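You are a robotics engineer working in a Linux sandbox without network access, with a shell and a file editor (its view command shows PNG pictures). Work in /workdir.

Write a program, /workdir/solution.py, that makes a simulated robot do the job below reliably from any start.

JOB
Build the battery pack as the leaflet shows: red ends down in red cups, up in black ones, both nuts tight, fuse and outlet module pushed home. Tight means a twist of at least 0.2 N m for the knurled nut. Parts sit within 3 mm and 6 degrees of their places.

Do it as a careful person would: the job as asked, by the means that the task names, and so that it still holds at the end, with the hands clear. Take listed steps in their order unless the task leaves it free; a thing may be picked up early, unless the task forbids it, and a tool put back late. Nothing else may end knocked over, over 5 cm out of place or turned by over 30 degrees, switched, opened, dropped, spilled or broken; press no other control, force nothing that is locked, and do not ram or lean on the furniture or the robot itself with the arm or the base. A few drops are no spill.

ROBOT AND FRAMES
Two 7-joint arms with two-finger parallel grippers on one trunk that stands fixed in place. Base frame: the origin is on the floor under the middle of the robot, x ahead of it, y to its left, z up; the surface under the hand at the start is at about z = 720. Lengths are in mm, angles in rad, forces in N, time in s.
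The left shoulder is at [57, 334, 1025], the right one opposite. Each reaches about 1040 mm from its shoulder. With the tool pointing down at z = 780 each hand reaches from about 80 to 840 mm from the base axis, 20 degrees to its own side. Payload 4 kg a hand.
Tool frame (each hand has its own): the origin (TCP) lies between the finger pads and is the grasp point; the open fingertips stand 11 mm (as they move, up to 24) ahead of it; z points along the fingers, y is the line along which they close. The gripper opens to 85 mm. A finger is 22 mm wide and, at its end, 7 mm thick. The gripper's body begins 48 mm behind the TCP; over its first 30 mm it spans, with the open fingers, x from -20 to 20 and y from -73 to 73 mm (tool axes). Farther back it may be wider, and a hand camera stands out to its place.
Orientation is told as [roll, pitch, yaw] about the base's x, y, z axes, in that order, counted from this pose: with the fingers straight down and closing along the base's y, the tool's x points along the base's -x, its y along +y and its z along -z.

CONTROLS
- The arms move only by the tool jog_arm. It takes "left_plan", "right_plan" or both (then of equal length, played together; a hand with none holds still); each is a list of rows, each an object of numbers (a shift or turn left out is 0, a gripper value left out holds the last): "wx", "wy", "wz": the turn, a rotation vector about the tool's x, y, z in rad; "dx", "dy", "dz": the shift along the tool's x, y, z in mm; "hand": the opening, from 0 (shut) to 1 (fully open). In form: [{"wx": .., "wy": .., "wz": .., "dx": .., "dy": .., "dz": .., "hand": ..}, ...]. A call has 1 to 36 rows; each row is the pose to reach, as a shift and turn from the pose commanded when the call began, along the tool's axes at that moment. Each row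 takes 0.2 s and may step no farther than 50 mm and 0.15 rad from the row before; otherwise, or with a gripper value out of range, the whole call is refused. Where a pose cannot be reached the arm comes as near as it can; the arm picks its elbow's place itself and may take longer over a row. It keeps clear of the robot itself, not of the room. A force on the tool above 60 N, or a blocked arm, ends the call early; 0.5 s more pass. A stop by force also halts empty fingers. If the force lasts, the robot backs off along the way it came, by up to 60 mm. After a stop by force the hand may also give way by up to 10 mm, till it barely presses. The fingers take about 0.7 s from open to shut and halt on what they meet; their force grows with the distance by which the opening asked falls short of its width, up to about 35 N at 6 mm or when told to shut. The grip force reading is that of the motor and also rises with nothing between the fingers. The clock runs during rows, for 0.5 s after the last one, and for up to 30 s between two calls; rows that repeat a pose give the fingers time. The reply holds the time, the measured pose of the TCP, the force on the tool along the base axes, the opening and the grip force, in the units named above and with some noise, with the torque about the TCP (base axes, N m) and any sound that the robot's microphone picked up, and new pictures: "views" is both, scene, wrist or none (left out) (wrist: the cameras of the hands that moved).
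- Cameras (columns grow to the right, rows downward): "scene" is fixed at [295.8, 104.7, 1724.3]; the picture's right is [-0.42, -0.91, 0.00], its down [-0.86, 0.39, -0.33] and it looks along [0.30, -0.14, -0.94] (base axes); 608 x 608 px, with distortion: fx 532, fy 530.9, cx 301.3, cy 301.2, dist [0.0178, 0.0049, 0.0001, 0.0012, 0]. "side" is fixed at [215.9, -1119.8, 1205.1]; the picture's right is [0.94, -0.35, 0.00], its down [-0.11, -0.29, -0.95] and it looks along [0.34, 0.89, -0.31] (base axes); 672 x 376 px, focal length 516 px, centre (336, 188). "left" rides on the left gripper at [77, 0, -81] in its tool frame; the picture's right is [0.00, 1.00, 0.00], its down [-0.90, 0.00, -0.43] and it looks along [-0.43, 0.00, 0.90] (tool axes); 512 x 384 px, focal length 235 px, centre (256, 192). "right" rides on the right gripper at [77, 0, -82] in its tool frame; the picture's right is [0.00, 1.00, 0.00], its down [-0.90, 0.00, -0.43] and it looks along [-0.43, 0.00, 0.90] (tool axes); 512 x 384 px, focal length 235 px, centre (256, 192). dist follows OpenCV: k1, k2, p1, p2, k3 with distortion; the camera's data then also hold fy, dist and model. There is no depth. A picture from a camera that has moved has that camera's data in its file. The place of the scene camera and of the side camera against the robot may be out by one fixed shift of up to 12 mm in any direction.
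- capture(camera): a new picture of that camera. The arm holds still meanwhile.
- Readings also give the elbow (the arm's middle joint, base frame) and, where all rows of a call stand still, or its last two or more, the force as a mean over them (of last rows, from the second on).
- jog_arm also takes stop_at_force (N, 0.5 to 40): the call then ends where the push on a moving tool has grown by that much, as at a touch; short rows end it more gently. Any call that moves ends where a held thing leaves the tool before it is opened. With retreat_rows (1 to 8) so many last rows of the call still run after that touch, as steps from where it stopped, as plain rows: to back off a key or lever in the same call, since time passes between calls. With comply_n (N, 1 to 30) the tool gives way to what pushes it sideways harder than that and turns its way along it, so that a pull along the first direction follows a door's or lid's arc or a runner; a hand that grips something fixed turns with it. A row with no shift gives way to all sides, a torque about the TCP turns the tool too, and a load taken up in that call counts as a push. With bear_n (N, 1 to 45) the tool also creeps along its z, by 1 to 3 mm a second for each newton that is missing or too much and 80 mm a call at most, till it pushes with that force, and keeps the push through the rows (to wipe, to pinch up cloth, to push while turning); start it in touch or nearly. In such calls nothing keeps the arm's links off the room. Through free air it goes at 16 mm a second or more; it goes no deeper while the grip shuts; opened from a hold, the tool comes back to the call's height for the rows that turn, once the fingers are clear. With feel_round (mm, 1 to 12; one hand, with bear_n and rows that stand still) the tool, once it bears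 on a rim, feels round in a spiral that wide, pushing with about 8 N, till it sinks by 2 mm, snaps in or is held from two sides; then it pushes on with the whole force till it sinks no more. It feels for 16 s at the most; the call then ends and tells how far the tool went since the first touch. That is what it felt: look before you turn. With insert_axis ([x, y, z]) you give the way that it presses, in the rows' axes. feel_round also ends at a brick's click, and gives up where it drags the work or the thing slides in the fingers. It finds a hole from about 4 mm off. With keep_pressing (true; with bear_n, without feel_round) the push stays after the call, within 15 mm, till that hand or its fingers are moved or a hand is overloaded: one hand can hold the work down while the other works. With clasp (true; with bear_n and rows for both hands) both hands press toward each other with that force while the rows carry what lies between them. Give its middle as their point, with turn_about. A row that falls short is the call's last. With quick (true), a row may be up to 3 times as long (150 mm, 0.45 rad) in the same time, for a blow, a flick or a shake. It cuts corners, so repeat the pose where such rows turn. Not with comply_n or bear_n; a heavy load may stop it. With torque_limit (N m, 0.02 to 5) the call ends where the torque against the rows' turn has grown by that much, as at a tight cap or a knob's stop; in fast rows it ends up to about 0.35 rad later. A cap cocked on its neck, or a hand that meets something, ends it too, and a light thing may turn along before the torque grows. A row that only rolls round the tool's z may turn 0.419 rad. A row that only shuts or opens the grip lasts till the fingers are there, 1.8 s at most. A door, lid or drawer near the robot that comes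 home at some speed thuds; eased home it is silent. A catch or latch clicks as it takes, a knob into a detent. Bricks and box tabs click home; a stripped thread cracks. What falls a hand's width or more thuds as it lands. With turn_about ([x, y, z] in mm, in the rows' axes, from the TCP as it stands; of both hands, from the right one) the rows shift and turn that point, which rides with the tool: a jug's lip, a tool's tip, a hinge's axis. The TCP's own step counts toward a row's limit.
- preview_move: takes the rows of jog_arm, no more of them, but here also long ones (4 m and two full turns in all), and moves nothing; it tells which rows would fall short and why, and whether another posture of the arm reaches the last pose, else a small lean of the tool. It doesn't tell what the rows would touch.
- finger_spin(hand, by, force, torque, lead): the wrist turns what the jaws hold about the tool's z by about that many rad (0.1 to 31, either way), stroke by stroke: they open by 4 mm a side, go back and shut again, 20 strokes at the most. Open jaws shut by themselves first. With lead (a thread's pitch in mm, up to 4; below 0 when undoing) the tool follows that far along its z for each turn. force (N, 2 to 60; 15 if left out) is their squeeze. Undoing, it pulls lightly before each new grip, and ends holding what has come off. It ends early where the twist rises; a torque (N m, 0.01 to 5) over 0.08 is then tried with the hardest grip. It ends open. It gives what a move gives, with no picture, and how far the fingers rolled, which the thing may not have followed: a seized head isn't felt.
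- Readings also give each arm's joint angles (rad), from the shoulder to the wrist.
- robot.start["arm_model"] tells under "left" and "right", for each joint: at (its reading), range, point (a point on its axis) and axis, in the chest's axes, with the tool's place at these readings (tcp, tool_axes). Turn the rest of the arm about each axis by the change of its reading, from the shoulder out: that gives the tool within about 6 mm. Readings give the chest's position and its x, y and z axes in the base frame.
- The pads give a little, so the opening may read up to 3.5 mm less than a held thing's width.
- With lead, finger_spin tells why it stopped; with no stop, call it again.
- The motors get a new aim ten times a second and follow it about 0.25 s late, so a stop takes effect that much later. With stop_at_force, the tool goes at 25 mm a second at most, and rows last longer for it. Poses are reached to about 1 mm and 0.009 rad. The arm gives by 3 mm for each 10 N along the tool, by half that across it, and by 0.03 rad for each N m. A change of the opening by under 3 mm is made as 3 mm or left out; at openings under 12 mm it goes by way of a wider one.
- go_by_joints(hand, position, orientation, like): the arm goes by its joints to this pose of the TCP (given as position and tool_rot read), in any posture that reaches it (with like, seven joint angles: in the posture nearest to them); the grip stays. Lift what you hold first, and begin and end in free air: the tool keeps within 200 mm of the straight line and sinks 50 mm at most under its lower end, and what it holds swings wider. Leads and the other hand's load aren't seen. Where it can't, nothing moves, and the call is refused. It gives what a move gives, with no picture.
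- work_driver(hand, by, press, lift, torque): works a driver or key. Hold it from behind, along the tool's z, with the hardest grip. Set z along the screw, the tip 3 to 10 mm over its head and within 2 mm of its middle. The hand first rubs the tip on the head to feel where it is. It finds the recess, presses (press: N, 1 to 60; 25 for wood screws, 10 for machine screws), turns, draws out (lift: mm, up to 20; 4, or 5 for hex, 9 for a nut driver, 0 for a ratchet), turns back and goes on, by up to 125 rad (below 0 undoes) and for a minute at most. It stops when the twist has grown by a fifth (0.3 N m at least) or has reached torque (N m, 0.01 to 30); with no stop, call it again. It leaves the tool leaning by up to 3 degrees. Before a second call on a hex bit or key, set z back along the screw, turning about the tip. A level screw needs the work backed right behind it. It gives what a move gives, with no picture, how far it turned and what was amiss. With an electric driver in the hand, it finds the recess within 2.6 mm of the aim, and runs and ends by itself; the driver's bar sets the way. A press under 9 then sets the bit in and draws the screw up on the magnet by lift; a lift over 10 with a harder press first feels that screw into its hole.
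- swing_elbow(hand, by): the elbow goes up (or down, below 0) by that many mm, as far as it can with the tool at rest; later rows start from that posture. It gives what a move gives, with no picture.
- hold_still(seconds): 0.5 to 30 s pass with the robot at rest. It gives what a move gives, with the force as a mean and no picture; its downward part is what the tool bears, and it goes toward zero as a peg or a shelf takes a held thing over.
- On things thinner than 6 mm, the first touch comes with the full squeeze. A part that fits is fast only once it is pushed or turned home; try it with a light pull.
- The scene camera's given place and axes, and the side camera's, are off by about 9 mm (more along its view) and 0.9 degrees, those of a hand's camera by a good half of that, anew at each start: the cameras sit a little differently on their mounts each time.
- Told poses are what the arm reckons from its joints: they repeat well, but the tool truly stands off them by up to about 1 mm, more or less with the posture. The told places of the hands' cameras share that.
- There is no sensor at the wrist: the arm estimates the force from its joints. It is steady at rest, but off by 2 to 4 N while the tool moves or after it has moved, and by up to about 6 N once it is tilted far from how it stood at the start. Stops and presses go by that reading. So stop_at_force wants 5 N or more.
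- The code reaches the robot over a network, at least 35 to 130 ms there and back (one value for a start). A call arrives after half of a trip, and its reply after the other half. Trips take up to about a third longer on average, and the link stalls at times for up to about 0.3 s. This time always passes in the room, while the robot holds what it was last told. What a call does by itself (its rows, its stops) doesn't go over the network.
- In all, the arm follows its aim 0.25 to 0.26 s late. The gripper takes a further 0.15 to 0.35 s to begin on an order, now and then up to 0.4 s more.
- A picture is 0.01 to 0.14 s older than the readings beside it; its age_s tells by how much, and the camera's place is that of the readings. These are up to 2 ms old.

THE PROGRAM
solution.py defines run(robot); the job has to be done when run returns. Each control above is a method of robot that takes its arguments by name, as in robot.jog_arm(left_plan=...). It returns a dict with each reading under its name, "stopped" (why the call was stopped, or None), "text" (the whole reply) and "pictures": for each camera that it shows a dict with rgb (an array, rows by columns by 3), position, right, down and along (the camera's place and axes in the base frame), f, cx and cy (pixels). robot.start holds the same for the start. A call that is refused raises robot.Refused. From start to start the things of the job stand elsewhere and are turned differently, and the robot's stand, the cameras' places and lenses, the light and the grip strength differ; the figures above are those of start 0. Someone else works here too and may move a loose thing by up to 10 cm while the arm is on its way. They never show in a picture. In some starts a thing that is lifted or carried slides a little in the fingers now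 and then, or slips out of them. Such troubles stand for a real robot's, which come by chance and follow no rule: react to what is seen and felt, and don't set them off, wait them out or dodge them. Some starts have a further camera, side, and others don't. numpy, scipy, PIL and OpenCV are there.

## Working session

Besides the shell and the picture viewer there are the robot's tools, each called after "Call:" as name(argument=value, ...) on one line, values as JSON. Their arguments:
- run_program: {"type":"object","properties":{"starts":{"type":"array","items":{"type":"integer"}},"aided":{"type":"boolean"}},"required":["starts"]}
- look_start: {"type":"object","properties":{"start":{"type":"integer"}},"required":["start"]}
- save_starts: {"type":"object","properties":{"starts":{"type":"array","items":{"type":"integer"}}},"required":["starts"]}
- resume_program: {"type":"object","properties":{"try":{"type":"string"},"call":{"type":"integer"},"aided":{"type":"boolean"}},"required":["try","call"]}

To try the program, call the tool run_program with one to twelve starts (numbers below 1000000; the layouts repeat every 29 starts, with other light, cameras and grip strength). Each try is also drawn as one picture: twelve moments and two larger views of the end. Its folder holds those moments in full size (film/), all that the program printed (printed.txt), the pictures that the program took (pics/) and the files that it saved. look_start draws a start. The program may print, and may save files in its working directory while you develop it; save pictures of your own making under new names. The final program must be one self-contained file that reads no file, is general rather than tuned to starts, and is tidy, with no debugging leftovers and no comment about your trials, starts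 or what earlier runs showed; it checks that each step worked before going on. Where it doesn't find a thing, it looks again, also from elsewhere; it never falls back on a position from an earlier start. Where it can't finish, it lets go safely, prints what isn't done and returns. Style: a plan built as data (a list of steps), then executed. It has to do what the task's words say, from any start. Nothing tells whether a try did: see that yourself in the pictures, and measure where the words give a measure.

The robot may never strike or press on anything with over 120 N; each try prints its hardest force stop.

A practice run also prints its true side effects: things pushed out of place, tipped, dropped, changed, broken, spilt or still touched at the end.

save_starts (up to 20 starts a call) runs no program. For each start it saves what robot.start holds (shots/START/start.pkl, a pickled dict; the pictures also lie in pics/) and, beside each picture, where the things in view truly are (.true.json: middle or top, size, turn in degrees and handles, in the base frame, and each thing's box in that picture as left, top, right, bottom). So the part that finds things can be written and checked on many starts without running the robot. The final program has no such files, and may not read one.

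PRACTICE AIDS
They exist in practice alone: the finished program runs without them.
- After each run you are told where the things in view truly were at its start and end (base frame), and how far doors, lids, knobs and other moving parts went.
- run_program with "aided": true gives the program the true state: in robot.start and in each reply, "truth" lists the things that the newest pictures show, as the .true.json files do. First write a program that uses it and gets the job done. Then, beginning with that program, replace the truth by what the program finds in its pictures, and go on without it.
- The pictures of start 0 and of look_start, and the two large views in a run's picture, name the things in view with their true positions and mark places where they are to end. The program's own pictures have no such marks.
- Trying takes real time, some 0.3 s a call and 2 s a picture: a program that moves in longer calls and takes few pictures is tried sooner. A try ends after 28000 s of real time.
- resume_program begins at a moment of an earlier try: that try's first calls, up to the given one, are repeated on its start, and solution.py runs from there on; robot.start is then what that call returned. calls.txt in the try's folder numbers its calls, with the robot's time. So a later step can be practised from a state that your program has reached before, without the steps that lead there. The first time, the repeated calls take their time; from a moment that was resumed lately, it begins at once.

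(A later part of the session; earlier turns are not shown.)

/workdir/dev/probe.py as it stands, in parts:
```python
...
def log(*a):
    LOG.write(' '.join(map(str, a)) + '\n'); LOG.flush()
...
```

Call:
run_program(starts=[0,3,4,13])

```text
start 0: the program ran to its end; ended at 855 s after 680 calls; force stops 0; side effects: none; picture: runs/010_start0/film.png
truly, at the start (base frame, mm): lithium cell middle [638.0, 276.0, 764.0], turned 136.0 degrees; lithium cell middle [821.0, 348.0, 764.0], turned -117.0 degrees; lithium cell middle [576.0, 271.0, 764.0], turned -151.0 degrees; lithium cell middle [624.0, 120.0, 764.0], turned -120.0 degrees; lithium cell middle [499.0, 244.0, 764.0], turned 104.0 degrees; lithium cell middle [566.0, 393.0, 729.0], turned -179.0 degrees; lithium cell middle [806.0, 218.0, 764.0], turned -4.0 degrees; lithium cell middle [799.0, 10.0, 764.0], turned 70.0 degrees; spacer sleeve middle [625.0, 207.0, 760.0], turned -143.0 degrees; spacer sleeve middle [760.0, 234.0, 760.0], turned -135.0 degrees; cell holder middle [550.0, 90.0, 750.0], turned -90.0 degrees; red link middle [770.0, -200.0, 737.0], turned -90.0 degrees; blue link middle [750.0, -327.0, 737.0], turned 114.0 degrees; black link middle [603.0, -222.0, 737.0], turned 171.0 degrees; protection board middle [670.0, -300.0, 752.0], turned -90.0 degrees; knurled nut middle [550.0, -70.0, 739.0], turned -90.0 degrees
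truly, at the end (base frame, mm): lithium cell middle [702.0, -53.0, 773.0], turned 108.0 degrees; lithium cell middle [738.0, -54.0, 773.0], turned -159.0 degrees; lithium cell middle [738.0, -27.0, 773.0], turned -141.0 degrees; lithium cell middle [738.0, 0.0, 773.0], turned -135.0 degrees; lithium cell middle [702.0, 1.0, 773.0], turned 148.0 degrees; lithium cell middle [702.0, -26.0, 773.0], turned 32.0 degrees; lithium cell middle [701.0, -80.0, 773.0], turned -57.0 degrees; lithium cell middle [738.0, -81.0, 773.0], turned 8.0 degrees; spacer sleeve middle [721.0, 39.0, 769.0], turned 171.0 degrees; spacer sleeve middle [719.0, -117.0, 769.0], turned -148.0 degrees; cell holder middle [720.0, -39.0, 806.0], turned -91.0 degrees; red link middle [720.0, 1.0, 811.0], turned -91.0 degrees; blue link middle [720.0, -40.0, 811.0], turned -89.0 degrees; black link middle [720.0, -80.0, 811.0], turned -91.0 degrees; protection board middle [720.0, -39.0, 828.0], turned -91.0 degrees; knurled nut middle [550.0, -70.0, 739.0], turned -90.0 degrees
red link: no way was found to fit the red link
red link: no way was found to fit the red link
red link: no way was found to fit the red link
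board: the board does not go down
outlet module: the part lay badly in the fingers, and was put down
outlet module: the part lay badly in the fingers, and was put down
END t855 calls 680

start 3: the program ran to its end; ended at 628 s after 424 calls; force stops 0; side effects: none; picture: runs/010_start3/film.png
truly, at the start (base frame, mm): lithium cell middle [656.0, 180.0, 764.0], turned -65.0 degrees; lithium cell middle [864.0, 73.0, 729.0], turned 89.0 degrees; lithium cell middle [637.0, 144.0, 764.0], turned 5.0 degrees; lithium cell middle [637.0, -46.0, 764.0], turned -92.0 degrees; lithium cell middle [630.0, 58.0, 764.0], turned -161.0 degrees; lithium cell middle [741.0, 195.0, 764.0], turned -122.0 degrees; lithium cell middle [556.0, 251.0, 764.0], turned -39.0 degrees; lithium cell middle [845.0, -205.0, 752.0], turned 54.0 degrees; spacer sleeve middle [744.0, 62.0, 760.0], turned -58.0 degrees; spacer sleeve middle [615.0, 94.0, 760.0], turned 140.0 degrees; cell holder middle [550.0, -10.0, 750.0], turned -90.0 degrees; red link middle [718.0, -271.0, 737.0], turned 75.0 degrees; blue link middle [751.0, -371.0, 737.0], turned 79.0 degrees; black link middle [770.0, -440.0, 737.0], turned -90.0 degrees; protection board middle [670.0, -400.0, 752.0], turned -90.0 degrees; knurled nut middle [821.0, -314.0, 739.0], turned -10.0 degrees
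truly, at the end (base frame, mm): lithium cell middle [656.0, 180.0, 764.0], turned -65.0 degrees; lithium cell middle [864.0, 73.0, 729.0], turned 89.0 degrees; lithium cell middle [637.0, 144.0, 764.0], turned 5.0 degrees; lithium cell middle [637.0, -46.0, 764.0], turned -92.0 degrees; lithium cell middle [630.0, 58.0, 764.0], turned -161.0 degrees; lithium cell middle [741.0, 195.0, 764.0], turned -122.0 degrees; lithium cell middle [556.0, 251.0, 764.0], turned -39.0 degrees; lithium cell middle [845.0, -205.0, 752.0], turned 54.0 degrees; spacer sleeve middle [718.0, -62.0, 769.0], turned -86.0 degrees; spacer sleeve middle [721.0, -217.0, 769.0], turned 50.0 degrees; cell holder middle [719.0, -139.0, 806.0], turned -89.0 degrees; red link middle [719.0, -98.0, 811.0], turned 91.0 degrees; blue link middle [719.0, -139.0, 811.0], turned 91.0 degrees; black link middle [720.0, -179.0, 811.0], turned 90.0 degrees; protection board middle [719.0, -139.0, 828.0], turned -89.0 degrees; knurled nut middle [821.0, -314.0, 739.0], turned -10.0 degrees
outlet module: the part lay badly in the fingers, and was put down
outlet module: the part lay badly in the fingers, and was put down
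outlet module: the part lay badly in the fingers, and was put down
outlet module: the part lay badly in the fingers, and was put down
outlet module: the part lay badly in the fingers, and was put down
outlet module: the part lay badly in the fingers, and was put down
Not done: outlet module
END t628 calls 424

start 4: the program ran to its end; ended at 488 s after 338 calls; force stops 0; side effects: none; picture: runs/010_start4/film.png
truly, at the start (base frame, mm): lithium cell middle [629.0, 290.0, 764.0], turned 81.0 degrees; lithium cell middle [503.0, 188.0, 764.0], turned -132.0 degrees; lithium cell middle [809.0, 122.0, 764.0], turned 0.0 degrees; lithium cell middle [614.0, -92.0, 764.0], turned 45.0 degrees; lithium cell middle [866.0, 239.0, 729.0], turned -87.0 degrees; lithium cell middle [580.0, 209.0, 764.0], turned -87.0 degrees; lithium cell middle [651.0, 179.0, 764.0], turned -133.0 degrees; lithium cell middle [824.0, -4.0, 764.0], turned -18.0 degrees; spacer sleeve middle [497.0, 128.0, 760.0], turned 66.0 degrees; spacer sleeve middle [643.0, 112.0, 760.0], turned -68.0 degrees; cell holder middle [550.0, 40.0, 750.0], turned -90.0 degrees; red link middle [736.0, -227.0, 737.0], turned -152.0 degrees; blue link middle [770.0, -320.0, 737.0], turned -90.0 degrees; black link middle [770.0, -390.0, 737.0], turned -90.0 degrees; protection board middle [670.0, -350.0, 752.0], turned -90.0 degrees; knurled nut middle [564.0, -223.0, 739.0], turned -2.0 degrees
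truly, at the end (base frame, mm): lithium cell middle [629.0, 290.0, 764.0], turned 81.0 degrees; lithium cell middle [503.0, 188.0, 764.0], turned -132.0 degrees; lithium cell middle [809.0, 122.0, 764.0], turned 0.0 degrees; lithium cell middle [614.0, -92.0, 764.0], turned 45.0 degrees; lithium cell middle [866.0, 239.0, 729.0], turned -87.0 degrees; lithium cell middle [580.0, 209.0, 764.0], turned -87.0 degrees; lithium cell middle [651.0, 179.0, 764.0], turned -133.0 degrees; lithium cell middle [824.0, -4.0, 764.0], turned -18.0 degrees; spacer sleeve middle [721.0, -168.0, 769.0], turned -9.0 degrees; spacer sleeve middle [720.0, -12.0, 769.0], turned -30.0 degrees; cell holder middle [720.0, -90.0, 806.0], turned -90.0 degrees; red link middle [720.0, -49.0, 811.0], turned 91.0 degrees; blue link middle [720.0, -89.0, 811.0], turned -90.0 degrees; black link middle [721.0, -130.0, 811.0], turned -89.0 degrees; protection board middle [720.0, -89.0, 828.0], turned -90.0 degrees; knurled nut middle [720.0, -168.0, 834.0], turned 17.0 degrees
black link: the part slipped out of the fingers
black link: no way was found to fit the black link
END t488 calls 338

start 13: the program ran to its end; ended at 1091 s after 861 calls; force stops 0; side effects: none; picture: runs/010_start13/film.png
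truly, at the start (base frame, mm): lithium cell middle [741.0, 205.0, 764.0], turned -135.0 degrees; lithium cell middle [640.0, 385.0, 764.0], turned 58.0 degrees; lithium cell middle [806.0, 359.0, 764.0], turned -36.0 degrees; lithium cell middle [638.0, 147.0, 764.0], turned 141.0 degrees; lithium cell middle [577.0, 256.0, 764.0], turned -91.0 degrees; lithium cell middle [866.0, 311.0, 729.0], turned 88.0 degrees; lithium cell middle [729.0, 397.0, 764.0], turned 144.0 degrees; lithium cell middle [871.0, -25.0, 752.0], turned 23.0 degrees; spacer sleeve middle [532.0, 263.0, 760.0], turned 90.0 degrees; spacer sleeve middle [651.0, 282.0, 760.0], turned 113.0 degrees; cell holder middle [550.0, 140.0, 750.0], turned -90.0 degrees; red link middle [770.0, -150.0, 737.0], turned -90.0 degrees; blue link middle [770.0, -220.0, 737.0], turned -90.0 degrees; black link middle [770.0, -290.0, 737.0], turned -90.0 degrees; protection board middle [670.0, -250.0, 752.0], turned -90.0 degrees; knurled nut middle [550.0, -20.0, 739.0], turned -90.0 degrees
truly, at the end (base frame, mm): lithium cell middle [703.0, 50.0, 773.0], turned -74.0 degrees; lithium cell middle [703.0, -4.0, 773.0], turned 30.0 degrees; lithium cell middle [738.0, 24.0, 773.0], turned 74.0 degrees; lithium cell middle [739.0, 50.0, 773.0], turned 87.0 degrees; lithium cell middle [702.0, 23.0, 773.0], turned -3.0 degrees; lithium cell middle [703.0, -30.0, 773.0], turned 19.0 degrees; lithium cell middle [739.0, -3.0, 773.0], turned 117.0 degrees; lithium cell middle [739.0, -30.0, 773.0], turned -104.0 degrees; spacer sleeve middle [721.0, -68.0, 769.0], turned 31.0 degrees; spacer sleeve middle [721.0, 88.0, 769.0], turned 28.0 degrees; cell holder middle [721.0, 10.0, 806.0], turned 90.0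 degrees; red link middle [721.0, 58.0, 818.0], turned -90.0 degrees; blue link middle [722.0, 10.0, 811.0], turned -90.0 degrees; black link middle [721.0, -31.0, 811.0], turned -90.0 degrees; protection board middle [721.0, 9.0, 833.0], turned -90.0 degrees; knurled nut middle [550.0, -20.0, 739.0], turned -90.0 degrees
cell 5, red end up: the part slipped out of the fingers
cell 3, red end down: the part lay badly in the fingers, and was put down
cell 3, red end down: the cell does not go down
cell 3, red end down: the part lay badly in the fingers, and was put down
sleeve 1: the part slipped out of the fingers
holder: the part slipped out of the fingers
red link: jog_arm was refused: row 1 steps farther than a row can; nothing moved
black link: no way was found to fit the black link
fuse: the fuse does not go down
outlet module: the part lay badly in the fingers, and was put down
outlet module: the part lay badly in the fingers, and was put down
outlet module: the part lay badly in the fingers, and was put down
outlet module: the part lay badly in the fingers, and was put down
outlet module: the part lay badly in the fingers, and was put down
outlet module: the part lay badly in the fingers, and was put down
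Not done: outlet module
END t1091 calls 861
```

```bash
cd /workdir; cat > dev/lg.sh <<'E'
#!/bin/bash
# lg.sh run from to : compact log between two patterns
sed -n "/$2/,/$3/p" /workdir/runs/$1/log.txt | sed -e "s/{'quick': True}/q/; s/jog_arm //; s/{'stop_at_force': \([0-9.]*\)}/sf\1/; s/  */ /g; s/\[ /[/g; s/'//g; s/the right tool went since the first touch/went/; s/the left tool went since the first touch/went/" | cut -c1-${4:-190}
E
chmod +x dev/lg.sh; dev/lg.sh 010_start4 "STEP nut" "END" | grep -v "follow\| miss \|r3 e" | head -90
```

```text
STEP nut 2 t311 call 242
 MOVE fetch right cost 0.4 [564.6 -223.7 759.9] z [0. 0. -1.] y [0.26 -0.97 -0. ] 26.0 0.2s
 #244 t313.8 q R [564.5 -223.8 790.9] r9 e[-0.1 -0.1 0.3]/0.24 F[-1.3 -0.2 0.2] o46.0 q7 0.1
 #246 t315.9 sf10 R [565.1 -223.7 760.2] r5 e[0.4 0.1 0.3]/0.30 F[0.3 0.5 -0.5] o46.0
 #247 t317.8 R [565.1 -223.7 760.5] r1 e[0.4 0.1 0.6]/0.21 F[-0.1 0.4 -0.2] o25.2
 MOVE seat right cost 0.0 [721.9 -167.7 850.5] z [0. 0. -1.] y [0. -1. -0.] None 0.0s
 #249 t320.7 q R [722.5 -167.2 879.3] r9 e[0.6 0.5 0.3]/0.28 F[-2.3 -0.7 -1. ] o25.2 q7 -0.2
 v90 load nut merit 0.82 off [-0.02 0.13 0. 0.01 0.09 -0. ] 
 v91 load nut merit 0.80 off [-0.02 0.15 0. 0.01 0.05 -0. ] 
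 v92 load nut merit 0.81 off [-0.01 0.15 0. 0.01 0.05 -0. ] 
 #255 t325.9 sf7.0 R [722.1 -168.3 863.5] r11 e[0.6 0.1 18. ]/0.00 F[-1.9 -1.7 -0.8] o25.2
 > touch
 sink h 14.0 drift [0.6 0.1]
 #256 t360.0 finger_spin {hand: right, by: 6, force: 15, torque: 0.35, lead: 1.0} R [721.5 -168.4 865.6] F[-0.6 0.8 -2.6] o0.0
 > the grip shut on nothing {fingers rolled: 5.76, strokes: 3} 
 v93 nut over seat 16.75 0.6247331345429226
 #258 t362.2 finger_spin {hand: right, by: 9, force: 15, torque: 0.35, lead: 1.0} R [721.6 -168.4 865.6] F[-0.7 1. -2.6] o0.0
 > the jaws are shut, and hold nothing {fingers rolled: 0.0, strokes: 0} 
 v94 nut over seat 16.75 0.5504704696766058
 #260 t363.7 R [721.5 -168.4 865.4] r1 e[-0.1 0. -0.2]/0.00 F[0.1 1.1 -2.7] o40.0
 v95 bears nut True share 1.00 [0.28 0.87] [721. -169. 830.]
STEP fuse t365 call 262
 MOVE fetch left cost 5.7 [503.3 -149. 758.6] z [0.3 -0.64 -0.71] y [-0.9 -0.43 -0. ] 21.2 0.3s
 #264 t370.6 q L [502.7 -148.6 788.6] r12 e[-0.7 0.5 0.1]/0.15 F[-1.3 0. 1. ] o41.6 q7 2.3 R [449.5 -469.7 979. ] r12 e[-0.5 0.3 -0.2]/0.15 F[-0.3 -1.5 -1.5] o40.0 q7 0.7
 #266 t372.7 sf10 L [504.3 -148.7 759. ] r5 e[0.6 -0.3 0.4]/0.23 F[-2.4 -0.8 1.1] o41.6
 #267 t374.1 L [504.2 -148.6 758.7] r1 e[0.5 -0.2 0.1]/0.13 F[-1.8 -0.8 0.6] o22.0
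 MOVE park left cost 8.4 [495.8 -100.1 758.7] z [0.65 -0.27 -0.71] y [-0.38 -0.92 0. ] None 7.1s
 #269 t383.9 q L [496.3 -99.7 775.2] r9 e[0.5 0.4 0.5]/0.32 F[-1.2 0.9 1.5] o22.0 q7 1.8
 v97 load fuse merit 0.36 off [0.22 -0.12 0.05 0.01 0.1 -0.01] 
 #271 t385.0 L [495.5 -100.5 764.7] r1 e[-0.1 -0.4 0.1]/0.21 F[-0.7 0.2 2.4] o22.0
 #272 t386.8 sf7.0 L [495.5 -100.3 758.9] r6 e[-0.1 -0. 4.3]/0.17 F[-1.7 1.2 1.9] o22.0
 > touch
 sink h 0.3 drift [0. 0.2]
 #273 t388.2 L [495.7 -100.1 758.9] r1 e[0.2 0.2 0. ]/0.00 F[-1.3 1.5 1.4] o34.8
 MOVE fetch right cost 5.2 [495.2 -100.2 758.6] z [0.66 -0.26 -0.71] y [0.37 0.93 0. ] 21.2 0.4s
 #277 t395.0 q L [449.8 469.8 979.8] r14 e[-0.2 -0.2 -0.2]/0.14 F[-0.2 2.3 0.4] o34.8 q7 3.1 R [495.6 -100.6 787.2] r14 e[-0.2 -0.2 -1. ]/0.29 F[-1.9 -0.2 -1.7] o40.0 q7 0.4
 #279 t397.0 sf10 R [493.2 -101.4 758.2] r5 e[-0.6 -0.5 -0.5]/0.15 F[0.8 1.3 -1.2] o40.0
 #280 t398.4 R [493.1 -101.4 758.4] r1 e[-0.7 -0.5 -0.3]/0.10 F[1. 1.2 -0.7] o22.0
 MOVE seat right cost 1.1 [701.9 -63.7 867.2] z [0.71 -0. -0.71] y [-0. -1. -0.] None 0.0s
 #282 t403.1 q R [701.6 -63.5 897.2] r19 e[-0.2 0.2 -0.4]/0.09 F[-0.3 1.2 -1.1] o22.0 q7 -1.4
 v100 load fuse merit 0.50 off [-0.17 0. -0.05 0.01 -0.2 -0.02] 
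 v101 load fuse merit 0.50 off [-0.17 0. -0.06 0.01 -0.22 -0.03] 
 v102 load fuse merit 0.52 off [-0.22 0. -0.08 0.02 -0.2 -0.05] 
 v103 load fuse merit 0.51 off [-0.22 0. -0.07 0.02 -0.22 -0.04] 
 v104 load fuse merit 0.50 off [-0.18 0. -0.07 0.01 -0.23 -0.03] 
 #292 t411.8 sf7.0 R [702.3 -64. 874.6] r12 e[-0.1 -0.7 11.8]/0.81 F[1.2 1.1 0.4] o22.0
 > touch
 sink h 7.8 drift [-0.1 -0.7]
 #293 t414.2 sf30 R [702.7 -63.3 867.4] r9 e[0.4 0.7 10.6]/0.47 F[-2.1 1.2 13.8] o22.0
 > {heard: snap} 
 sink h 6.6 drift [0.4 0.7]
 #294 t415.8 R [703.3 -63.4 867.2] r1 e[0.6 -0.1 -0.2]/0.18 F[0.8 2.6 -1.6] o34.8
 v105 bears fuse True share 1.00 [0.74 0.4 ] [721. -63. 839.]
 #298 t420.4 q R [720.7 -63.4 891.9] r6 e[0.1 -0. -0.6]/0.28 F[0.3 -0.5 0.4] o0.0 q7 0.1
 #300 t421.7 R [720. -63.8 887.7] r1 e[-0.2 -0.4 -0.3]/0.19 F[0.3 -1.4 -0.2] o0.0
 #301 t423.7 sf7.0 R [720.5 -63.4 879.1] r7 e[0.4 0.2 5.1]/0.35 F[-0.2 -1.7 6.5] o0.0
 sink h 1.1 drift [0.5 0.4]
 #302 t425.8 sf35 R [720.5 -63.3 878.9] r8 e[0. 0.1 14.9]/0.41 F[-3.4 -3.3 23.8] o0.0
 sink h 10.9 drift [-0. 0.1]
 #303 t426.8 R [720.5 -63.3 879. ] r2 e[-0. -0. -5.9]/0.11 F[-1.4 -2.2 16.8] o0.0
 sink h 0.9 drift [-0. -0.]
STEP outlet module t429 call 305
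 MOVE fetch right cost 0.4 [526.2 -320.6 767.1] z [0. 0. -1.] y [0.91 -0.42 0. ] 29.5 0.2s
 #307 t433.8 q R [526.3 -321.3 800.3] r7 e[0.1 -0.6 0.8]/0.25 F[-0.2 0.4 -1.1] o49.6 q7 0.5
 #309 t435.9 sf10 R [525.9 -320.1 767. ] r5 e[-0.2 -0. -0.3]/0.12 F[0.5 1.1 -0.4] o49.6
 #310 t437.7 R [527. -320.3 767.7] r1 e[0.9 -0.2 0.4]/0.17 F[0.2 1.7 -0.8] o30.0
 MOVE seat right cost 0.3 [720.8 -108.2 860.1] z [0. -0. -1.] y [1. 0. 0.] None 0.0s
 #312 t441.1 q R [721. -107.7 893.8] r11 e[0.2 0.5 -0.9]/0.33 F[-0.7 0. -1.9] o30.0 q7 1.1
 v108 load outlet merit 0.29 off [0.16 -0.06 0.06 0. 0.06 0. ] 
 v109 load outlet merit 0.27 off [-0.25 -0.14 -0.14 -0.04 -0.1 0.06] 
 v110 load outlet merit 0.27 off [-0.24 -0.12 -0.14 -0.04 -0.09 0.06] 
 v111 load outlet merit 0.27 off [-0.25 -0.13 -0.14 -0.04 -0.1 0.06] 
 v112 load outlet merit 0.27 off [-0.25 -0.12 -0.14 -0.04 -0.1 0.07] 
 #322 t449.6 sf7.0 R [720.8 -107.5 867.9] r9 e[-0.3 -0.7 12.5]/0.23 F[0.2 -0.8 1.4] o30.0
 > touch
 sink h 8.5 drift [-0.3 -0.7]
 #323 t466.8 {bear_n: 8, feel_round: 3, insert_axis: [0.01, -0.0, 1.0]} R [718.8 -107. 865.6] r1 e[-2. 0.5 -2.3]/0.89 F[4.3 -2.5 6.4] o30.0
 > {went: [-2.1, 0.3, -1.8]} 
 #324 t469.2 sf30 R [719.3 -107. 860.6] r9 e[0.5 0. 11.2]/0.17 F[0.3 -5.9 20.4] o30.0
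 > {heard: snap} 
 sink h 7.2 drift [0.5 -0. ]
 #325 t470.8 R [719.2 -107.2 860.5] r1 e[-0.1 -0.2 -0.1]/0.23 F[-0.5 -1.3 -0.4] o43.6
 v113 bears outlet True share 1.00 [0.67 0.55] [720. -108. 839.]
 #329 t474.9 q R [720.1 -107.8 891.7] r7 e[0.3 0.3 -0.1]/0.20 F[0.4 1.4 -1.3] o0.0 q7 0.1
 #331 t476.0 R [719.8 -107.9 887.3] r1 e[-0.4 -0. 0.3]/0.10 F[0.9 1.3 -1.2] o0.0
 #332 t478.2 sf7.0 R [720.1 -107.5 879. ] r8 e[0.1 0.4 6. ]/0.10 F[-0.2 0.9 0.3] o0.0
 > touch
 sink h 2.0 drift [0.3 0.4]
 #333 t480.6 sf35 R [720.4 -107.4 878.9] r9 e[0.3 0.1 15.9]/0.24 F[-4.2 -0.6 18.7] o0.0
 sink h 11.9 drift [0.3 0.1]
```

```bash
cd /workdir; dev/lg.sh 010_start3 "STEP nut" "STEP outlet" | grep -v "follow\| miss \| load " | head -60
```

```text
STEP nut 1 t206 call 157
 MOVE fetch right cost 1.4 [772.5 -485.8 759.9] z [0.03 -0.01 -1. ] y [-0.26 -0.97 0. ] 26.0 0.1s
 #159 t209.8 q R [772.6 -486.3 786. ] r12 e[0. -0.5 -0.5]/0.34 F[1.5 1.1 -1.9] o46.5 q7 -0.1
 #161 t211.7 sf10 R [772.9 -486. 758.9] r4 e[0.1 0.4 -1. ]/0.37 F[0.6 1.3 0.6] o46.5
 #162 t212.9 R [773. -486.1 759.4] r1 e[0.2 0.3 -0.5]/0.37 F[0.7 1.4 0.1] o25.2
 MOVE seat right cost 0.5 [719.5 -61.2 849.4] z [0.03 0.01 -1. ] y [0.27 -0.96 -0. ] None 0.0s
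 #164 t217.1 q R [718.8 -62.1 878.6] r13 e[-0.7 -0.9 -0.3]/0.16 F[-0.4 1. -1.7] o25.2 q7 -0.1
 #166 t219.5 R [718.4 -61. 865.2] r3 e[-0.6 1.2 -0.6]/0.19 F[0.3 1. -1.4] o25.2
 #168 t221.0 R [719.7 -62.8 865.9] r3 e[0.2 -0.5 0.2]/0.22 F[1.1 1.3 0.4] o25.2
 #170 t222.6 R [719. -62. 866.3] r3 e[0. 0.4 0.8]/0.55 F[1.4 -0.2 1. ] o25.2
 #172 t224.2 R [719.3 -63.4 865.5] r3 e[0.1 -0.8 -0.1]/0.22 F[1.6 0.6 0. ] o25.2
 #174 t227.1 sf7.0 R [718.9 -62.1 854.6] r11 e[-0.4 1.3 10.4]/0.34 F[2. -1.1 0. ] o25.2
 > touch
 sink h 6.4 drift [-0.4 1.3]
 #175 t228.1 {bear_n: 5} R [718.9 -62.1 854.6] r2 e[-0. -0. 0.]/0.00 F[-0.8 -1.1 5.1] o25.2
 #176 t232.8 {bear_n: 5} R [719. -62.3 853.4] r8 e[-0.1 -0.3 -1.2]/0.20 F[-2.6 -1.8 5.2] o25.2
 #177 t264.1 finger_spin {hand: right, by: 6, force: 15, torque: 0.35, lead: 1.0} R [718.7 -61.2 852.6] F[0.7 1.3 -0.5] o38.5
 > {fingers rolled: 6.004, strokes: 3} 
 v64 nut over seat 16.25 0.324278814174693
 #179 t309.7 finger_spin {hand: right, by: 9, force: 15, torque: 0.35, lead: 1.0} R [717.7 -61.4 850.8] F[1. -0.8 -0.8] o38.5
 > {fingers rolled: 9.006, strokes: 4} 
 v65 nut over seat 16.25 0.3570840506855763
 #181 t310.7 R [717.7 -61.4 850.7] r1 e[0. 0. -0.1]/0.00 F[1. -0.8 -0.9] o38.5
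 #182 t312.0 R [717.8 -61.1 893.1] r3 e[0.1 0.3 0.3]/0.35 F[0.5 0. 0.8] o38.5
 v66 bears nut True share 1.00 [0.65 0.49] [718. -60. 830.]
STEP fuse t312 call 183
 MOVE fetch right cost 6.5 [542.2 -460.9 758.6] z [-0.5 -0.5 -0.71] y [-0.71 0.71 -0. ] 21.2 0.3s
 #185 t316.9 q R [542.9 -461.2 789.3] r10 e[1.1 0. 1.1]/0.24 F[0.4 -1.3 -0.5] o41.5 q7 -2.3
 #187 t319.0 sf10 R [541.7 -460.1 759.5] r5 e[0.1 0.4 0.9]/0.22 F[-1.9 -1. -2. ] o41.5
 #188 t320.4 R [541.6 -460.2 759.5] r1 e[-0. 0.3 0.9]/0.22 F[-1.8 -0.7 -2. ] o22.0
 MOVE seat right cost 0.9 [699. -111.8 866.9] z [0.71 0.01 -0.71] y [-0.02 1. 0. ] None 0.0s
 #190 t325.5 q R [646. -227.6 900.5] r21 e[-0.5 0.5 -0.3]/0.19 F[1.2 0.9 0.2] o22.0 q7 0.4
 #191 t327.9 q R [698.8 -111. 898. ] r9 e[-0.3 0.8 0.6]/0.21 F[-3.7 1.8 2.1] o22.0 q7 1.2
 #193 t329.4 R [699.4 -112. 884.4] r3 e[-0.4 -0. -0.5]/0.14 F[-1.4 2.7 0.8] o22.0
 #195 t331.1 R [699.9 -112.5 885.2] r3 e[0.3 -0. 0.3]/0.36 F[-2.2 2.2 0.3] o22.0
 #197 t332.7 R [699.6 -112.4 885. ] r3 e[0.1 -0.1 0.3]/0.17 F[-1.9 1.9 1.5] o22.0
 #199 t334.7 sf7.0 R [699. -112.4 881.6] r12 e[-0.6 0. 20.3]/0.00 F[-1. 3. 1.8] o22.0
 > touch
 sink h 16.3 drift [-0.6 0. ]
 #200 t337.5 {bear_n: 8, feel_round: 3, insert_axis: [0.71, -0.0, 0.71]} R [698.3 -112.3 872.1] r1 e[-0.7 0.1 -9.5]/0.52 F[-1.2 3.7 3.9] o22.0
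 > stopped in row 1 (right hand): it sank and bears again, or is held from two sides {went: [-0.7, -0.1, -5.5]} 
 #201 t339.9 sf30 R [699.3 -112.2 865.8] r9 e[1. 0.1 10.5]/0.99 F[-5.4 0.9 16.1] o22.0
 > {heard: snap} 
 sink h 6.5 drift [1. 0.1]
 #202 t341.6 R [699.2 -112.2 865.8] r1 e[-0.1 0. 0. ]/0.06 F[-0.9 2.1 2.7] o34.8
 #203 t342.8 R [699. -112. 897.3] r3 e[-0.3 0.2 -10.5]/0.74 F[-0.8 2. 0.9] o34.8
 v72 bears fuse True share 0.82 [0.62 0.89] [720. -112. 839.]
 #206 t347.3 q R [721. -111.3 892.8] r15 e[0.1 0.1 0.6]/0.17 F[1.4 1.8 -1.1] o0.0 q7 0.1
 #208 t348.4 R [719.5 -112.3 888.2] r1 e[0.5 -0.4 0.2]/0.21 F[2.5 2.2 -1.6] o0.0
 #209 t350.6 sf7.0 R [719.9 -112.1 878.9] r8 e[0.7 -0. 4.9]/0.19 F[2.6 2.4 0.4] o0.0
 > touch
 sink h 0.9 drift [0.4 0.2]
 #210 t352.9 sf35 R [720.2 -112. 878.6] r8 e[0.3 0.1 14.6]/0.56 F[-1. 1.4 17. ] o0.0
 sink h 10.6 drift [0.3 0.1]
 #211 t353.9 R [720.1 -112. 878.7] r2 e[-0.1 -0. -5.9]/0.13 F[0.6 1.8 10. ] o0.0
 #212 t355.1 sf7.0 R [720.2 -112. 878.6] r3 e[0.1 0. 4.6]/0.13 F[-0.7 1.5 14.8] o0.0
 sink h 0.6 drift [0.1 0. ]
 #213 t356.4 R [719.5 -111.9 907.5] r3 e[-0.7 0.1 -13.1]/0.44 F[1.6 1.5 0. ] o0.0
STEP outlet module t356 call 213
```

```bash
cd /workdir; for s in 0 13; do echo "== $s"; grep -h "^STEP\|sink h\|!!\|went\|SLID\|offered\|MOVE p\|bears.*False" runs/010_start$s/log.txt | sed -e 's/stopped in row 1 ([a-z]* hand): //; s/it sank and bears again, or is held from two sides/sank/; s/.the [a-z]* tool went since the first touch.: //; s/  */ /g; s/ call.*//; s/MOVE \([a-z]* [a-z]*\) cost.*/\1/; s/sink //; s/drift //; s/\[ /[/g' | tr '\n' ';' | sed 's/STEP/\n/g'; echo; done
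```

```text
== 0

 cell 1, red end up t0; h -0.3 [0.5 0.1];
 cell 2, red end up t55; h -0.5 [0.1 -0.4];
 cell 5, red end up t77; h -0.1 [0.4 -0.5];
 cell 6, red end up t97; h -0.5 [0. 0.3];
 cell 3, red end down t120; pass left; offered moved [-1.28 0.18 -0.37]; v43 load cell merit 0.45 off [1.94 0.11 -0.98 0.02 1.96 0.01] SLID; h 15.3 [0.7 0.3]; > sank {[0.4, 3.5, -13.4]} ;
 cell 4, red end down t158; pass left; offered moved [-1.52 1.05 -0.12]; h -0.5 [0.2 0. ];
 cell 7, red end down t190; pass left; offered moved [-1.64 -0.36 0.37]; h 0.4 [0.2 0. ];
 cell 8, red end down t219; pass left; offered moved [-1.58 0.21 -0.07]; h 0.9 [-0.4 0.2];
 sleeve 1 t254; h -0.3 [0. -0.1];
 sleeve 2 t280; h 0.2 [0.8 -1.1];
 holder t306; h -0.1 [0.4 -0.4];
 red link t333; h 1.3 [0.5 -0.2];!! red link: no way was found to fit the red link; h 0.0 [0.1 0.2];!! red link: no way was found to fit the red link; h 0.0 [0.2 0.1];!! red link: no way was found to fit the red link; h 0.1 [0.4 0.5];
 black link t484; h -0.5 [0.1 0.1];
 blue link t506; h -0.6 [0.4 0.1];
 board t528; h 20.4 [0.2 0.3]; > sank {[0.6, -0.5, -12.2]} ; h 8.0 [0.2 -0.1];!! board: the board does not go down; v159 load board merit 0.72 off [-0.35 0.11 1.54 0.02 1.63 0.06] SLID; h -1.0 [-0.2 0.1];
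 fuse t570; v166 load fuse merit 0.76 off [-4.82 0.14 8.25 -0.03 10.16 0.04] SLID; h 15.8 [-0.1 0. ]; > {[0.3, 0.3, -1.1]} ; h 14.5 [1.5 1. ]; v172 bears fuse False share 0.76 [0.07 0.04] [720. -11. 839.]; h 13.1 [0.3 -0.5]; h 12.3 [0.1 0.9]; h 2.3 [0.5 -0. ];
 outlet module t632; h 7.9 [0. -0.2];!! outlet module: the part lay badly in the fingers, and was put down; park right; h 0.1 [-0.1 0.2]; park right; h -0.0 [0.3 0.3]; park right; h 0.1 [-0.1 -0.1]; park right; h 0.3 [-0.4 -0.9]; park right; h -0.4 [0.2 0.4]; h 7.6 [0.7 0. ];!! outlet module: the part lay badly in the fingers, and was put down; h 9.0 [0.2 -0.2]; > {[-2.2, 0.8, -2.3]} ; h 8.0 [0.1 0.3]; h 2.2 [0. -0.6]; h 12.1 [0.5 0.2]; h 2.3 [-0.2 -0.1];
== 13

 cell 1, red end up t0; h -0.9 [0. 0.1];
 cell 2, red end up t58; h -0.1 [-0.3 0. ];
 cell 5, red end up t77;!! cell 5, red end up: the part slipped out of the fingers; h -0.3 [0.8 0.3];
 cell 6, red end up t134; h -0.7 [-0.1 0. ];
 cell 3, red end down t158; pass left; offered moved [1.07 -0.22 -1.76]; h 42.0 [-0.2 0.4];!! cell 3, red end down: the part lay badly in the fingers, and was put down; pass left; offered moved [0.05 0.29 -0.08]; v74 load cell merit 0.40 off [2.16 -0.24 -2.37 0.09 3.25 0.03] SLID; h 17.0 [0.4 0.3]; > sank {[-1.4, 4.2, -13.1]} ; h 3.7 [-0.1 -0.2];!! cell 3, red end down: the cell does not go down; h 43.2 [0.3 0.6];!! cell 3, red end down: the part lay badly in the fingers, and was put down; pass right; offered moved [1.1 0.07 0.51]; h 2.4 [-0. 0.8];
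 cell 4, red end down t327; pass right; offered moved [0.18 -0.5 -0.1 ]; h 0.5 [0.3 -0.3];
 cell 7, red end down t364; pass right; v112 load cell merit 0.64 off [-4.68 0.25 11.43 0.02 -3.15 0.04] SLID; pass right; offered moved [-0.44 0.71 0.64]; v116 load cell merit 0.51 off [1.5 0.21 -4.78 0.02 0.04 0.01] SLID; h 0.6 [0.9 -0.3];
 cell 8, red end down t401; pass left; offered moved [-1.58 0.23 1.12]; h 1.6 [-0.1 0.3];
 sleeve 1 t433;!! sleeve 1: the part slipped out of the fingers; h 0.3 [0.8 0.1];
 sleeve 2 t498; h 0.6 [1. -0.8];
 holder t525;!! holder: the part slipped out of the fingers; h -0.2 [0.4 -0.3];
 red link t585; v173 load red link merit 0.83 off [-2.9 -0.07 4.61 -0.03 -10.61 0.15] SLID;!! red link: jog_arm was refused: row 1 steps farther than a row can; nothing moved; h 0.6 [0.3 -0.3];
 black link t615; h -1.6 [0.4 -1. ];!! black link: no way was found to fit the black link; h -0.1 [0.3 0.5];
 blue link t679; h -0.5 [0.9 0.3];
 board t703; h 6.8 [-0.1 -0.1]; > {[-0.9, -1.9, -3.7]} ;
 fuse t745; park right; v212 load fuse merit 0.67 off [-4.38 -0.08 7.56 0.02 -5.65 -0.02] SLID; v213 load fuse merit 0.55 off [-1.75 -0.06 -1.43 0.02 11.38 -0.03] SLID; h 19.6 [0.5 0.5]; > {[-0.3, -1.0, -0.7]} ; h 18.9 [1.3 -0.7];!! fuse: the fuse does not go down; v219 load fuse merit 0.73 off [-3.66 -0.12 4.45 0.02 0.22 -0.01] SLID; h 12.9 [0.4 0.1]; h 13.3 [5. 0.4]; v223 bears fuse False share 1.00 [0.11 0.19] [720. 37. 839.]; h 7.3 [0.9 0. ]; h 16.2 [3.2 0.1]; h 7.1 [1.9 -0.1];
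 outlet module t832; h 12.0 [0.7 -0.4];!! outlet module: the part lay badly in the fingers, and was put down; h 19.8 [0.1 -0.2];!! outlet module: the part lay badly in the fingers, and was put down; h 18.0 [0.1 0. ];!! outlet module: the part lay badly in the fingers, and was put down; h 20.2 [-0.1 0.1];!! outlet module: the part lay badly in the fingers, and was put down; h 19.0 [0.6 -0.3];!! outlet module: the part lay badly in the fingers, and was put down; h 19.4 [-1. -0.4];!! outlet module: the part lay badly in the fingers, and was put down;!! Not done: outlet module;
```

```bash
cd /workdir; ls; wc -l src/*.py dev/*.py; ls runs
```

```text
dev
pics
runs
shots
solution.py
src
start0
v
   241 src/10_geometry.py
   183 src/20_shapes.py
   305 src/30_vision.py
   127 src/35_search.py
   281 src/40_scene.py
    61 src/45_relief.py
   281 src/50_arms.py
   218 src/60_routes.py
   310 src/70_work.py
    35 src/90_plan.py
  2042 dev/all.py
    45 dev/base.py
    22 dev/build.py
    52 dev/cal.py
    27 dev/e1.py
    22 dev/e2.py
    39 dev/e3.py
    15 dev/e4.py
    51 dev/e5.py
    92 dev/fake.py
     5 dev/gs.py
    25 dev/kin.py
    53 dev/kin2.py
    35 dev/lib.py
    19 dev/m1.py
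    44 dev/m2.py
    17 dev/m3.py
    25 dev/m4.py
    96 dev/meas.py
    41 dev/mock.py
   151 dev/probe.py
    15 dev/sheet.py
    24 dev/sift.py
    20 dev/t1.py
    41 dev/t10.py
     8 dev/t11.py
    10 dev/t12.py
     6 dev/t13.py
     6 dev/t14.py
     7 dev/t15.py
     8 dev/t16.py
    25 dev/t17.py
    16 dev/t18.py
    18 dev/t19.py
    15 dev/t2.py
     7 dev/t20.py
    19 dev/t21.py
    17 dev/t3.py
    28 dev/t4.py
    18 dev/t5.py
    43 dev/t6.py
    13 dev/t7.py
    12 dev/t8.py
    17 dev/t9.py
    16 dev/x1.py
    16 dev/x2.py
  5385 total
003_start0
004_start1
004_start10
004_start21
004_start6
005_start1
005_start2
005_start21
006_start0
006_start1
006_start13
006_start14
006_start16
006_start17
006_start2
006_start21
006_start3
006_start4
006_start8
006_start9
007_start0
008_start0
008_start13
008_start3
008_start4
009_start0
009_start13
009_start3
009_start4
010_start0
010_start13
010_start3
010_start4
```

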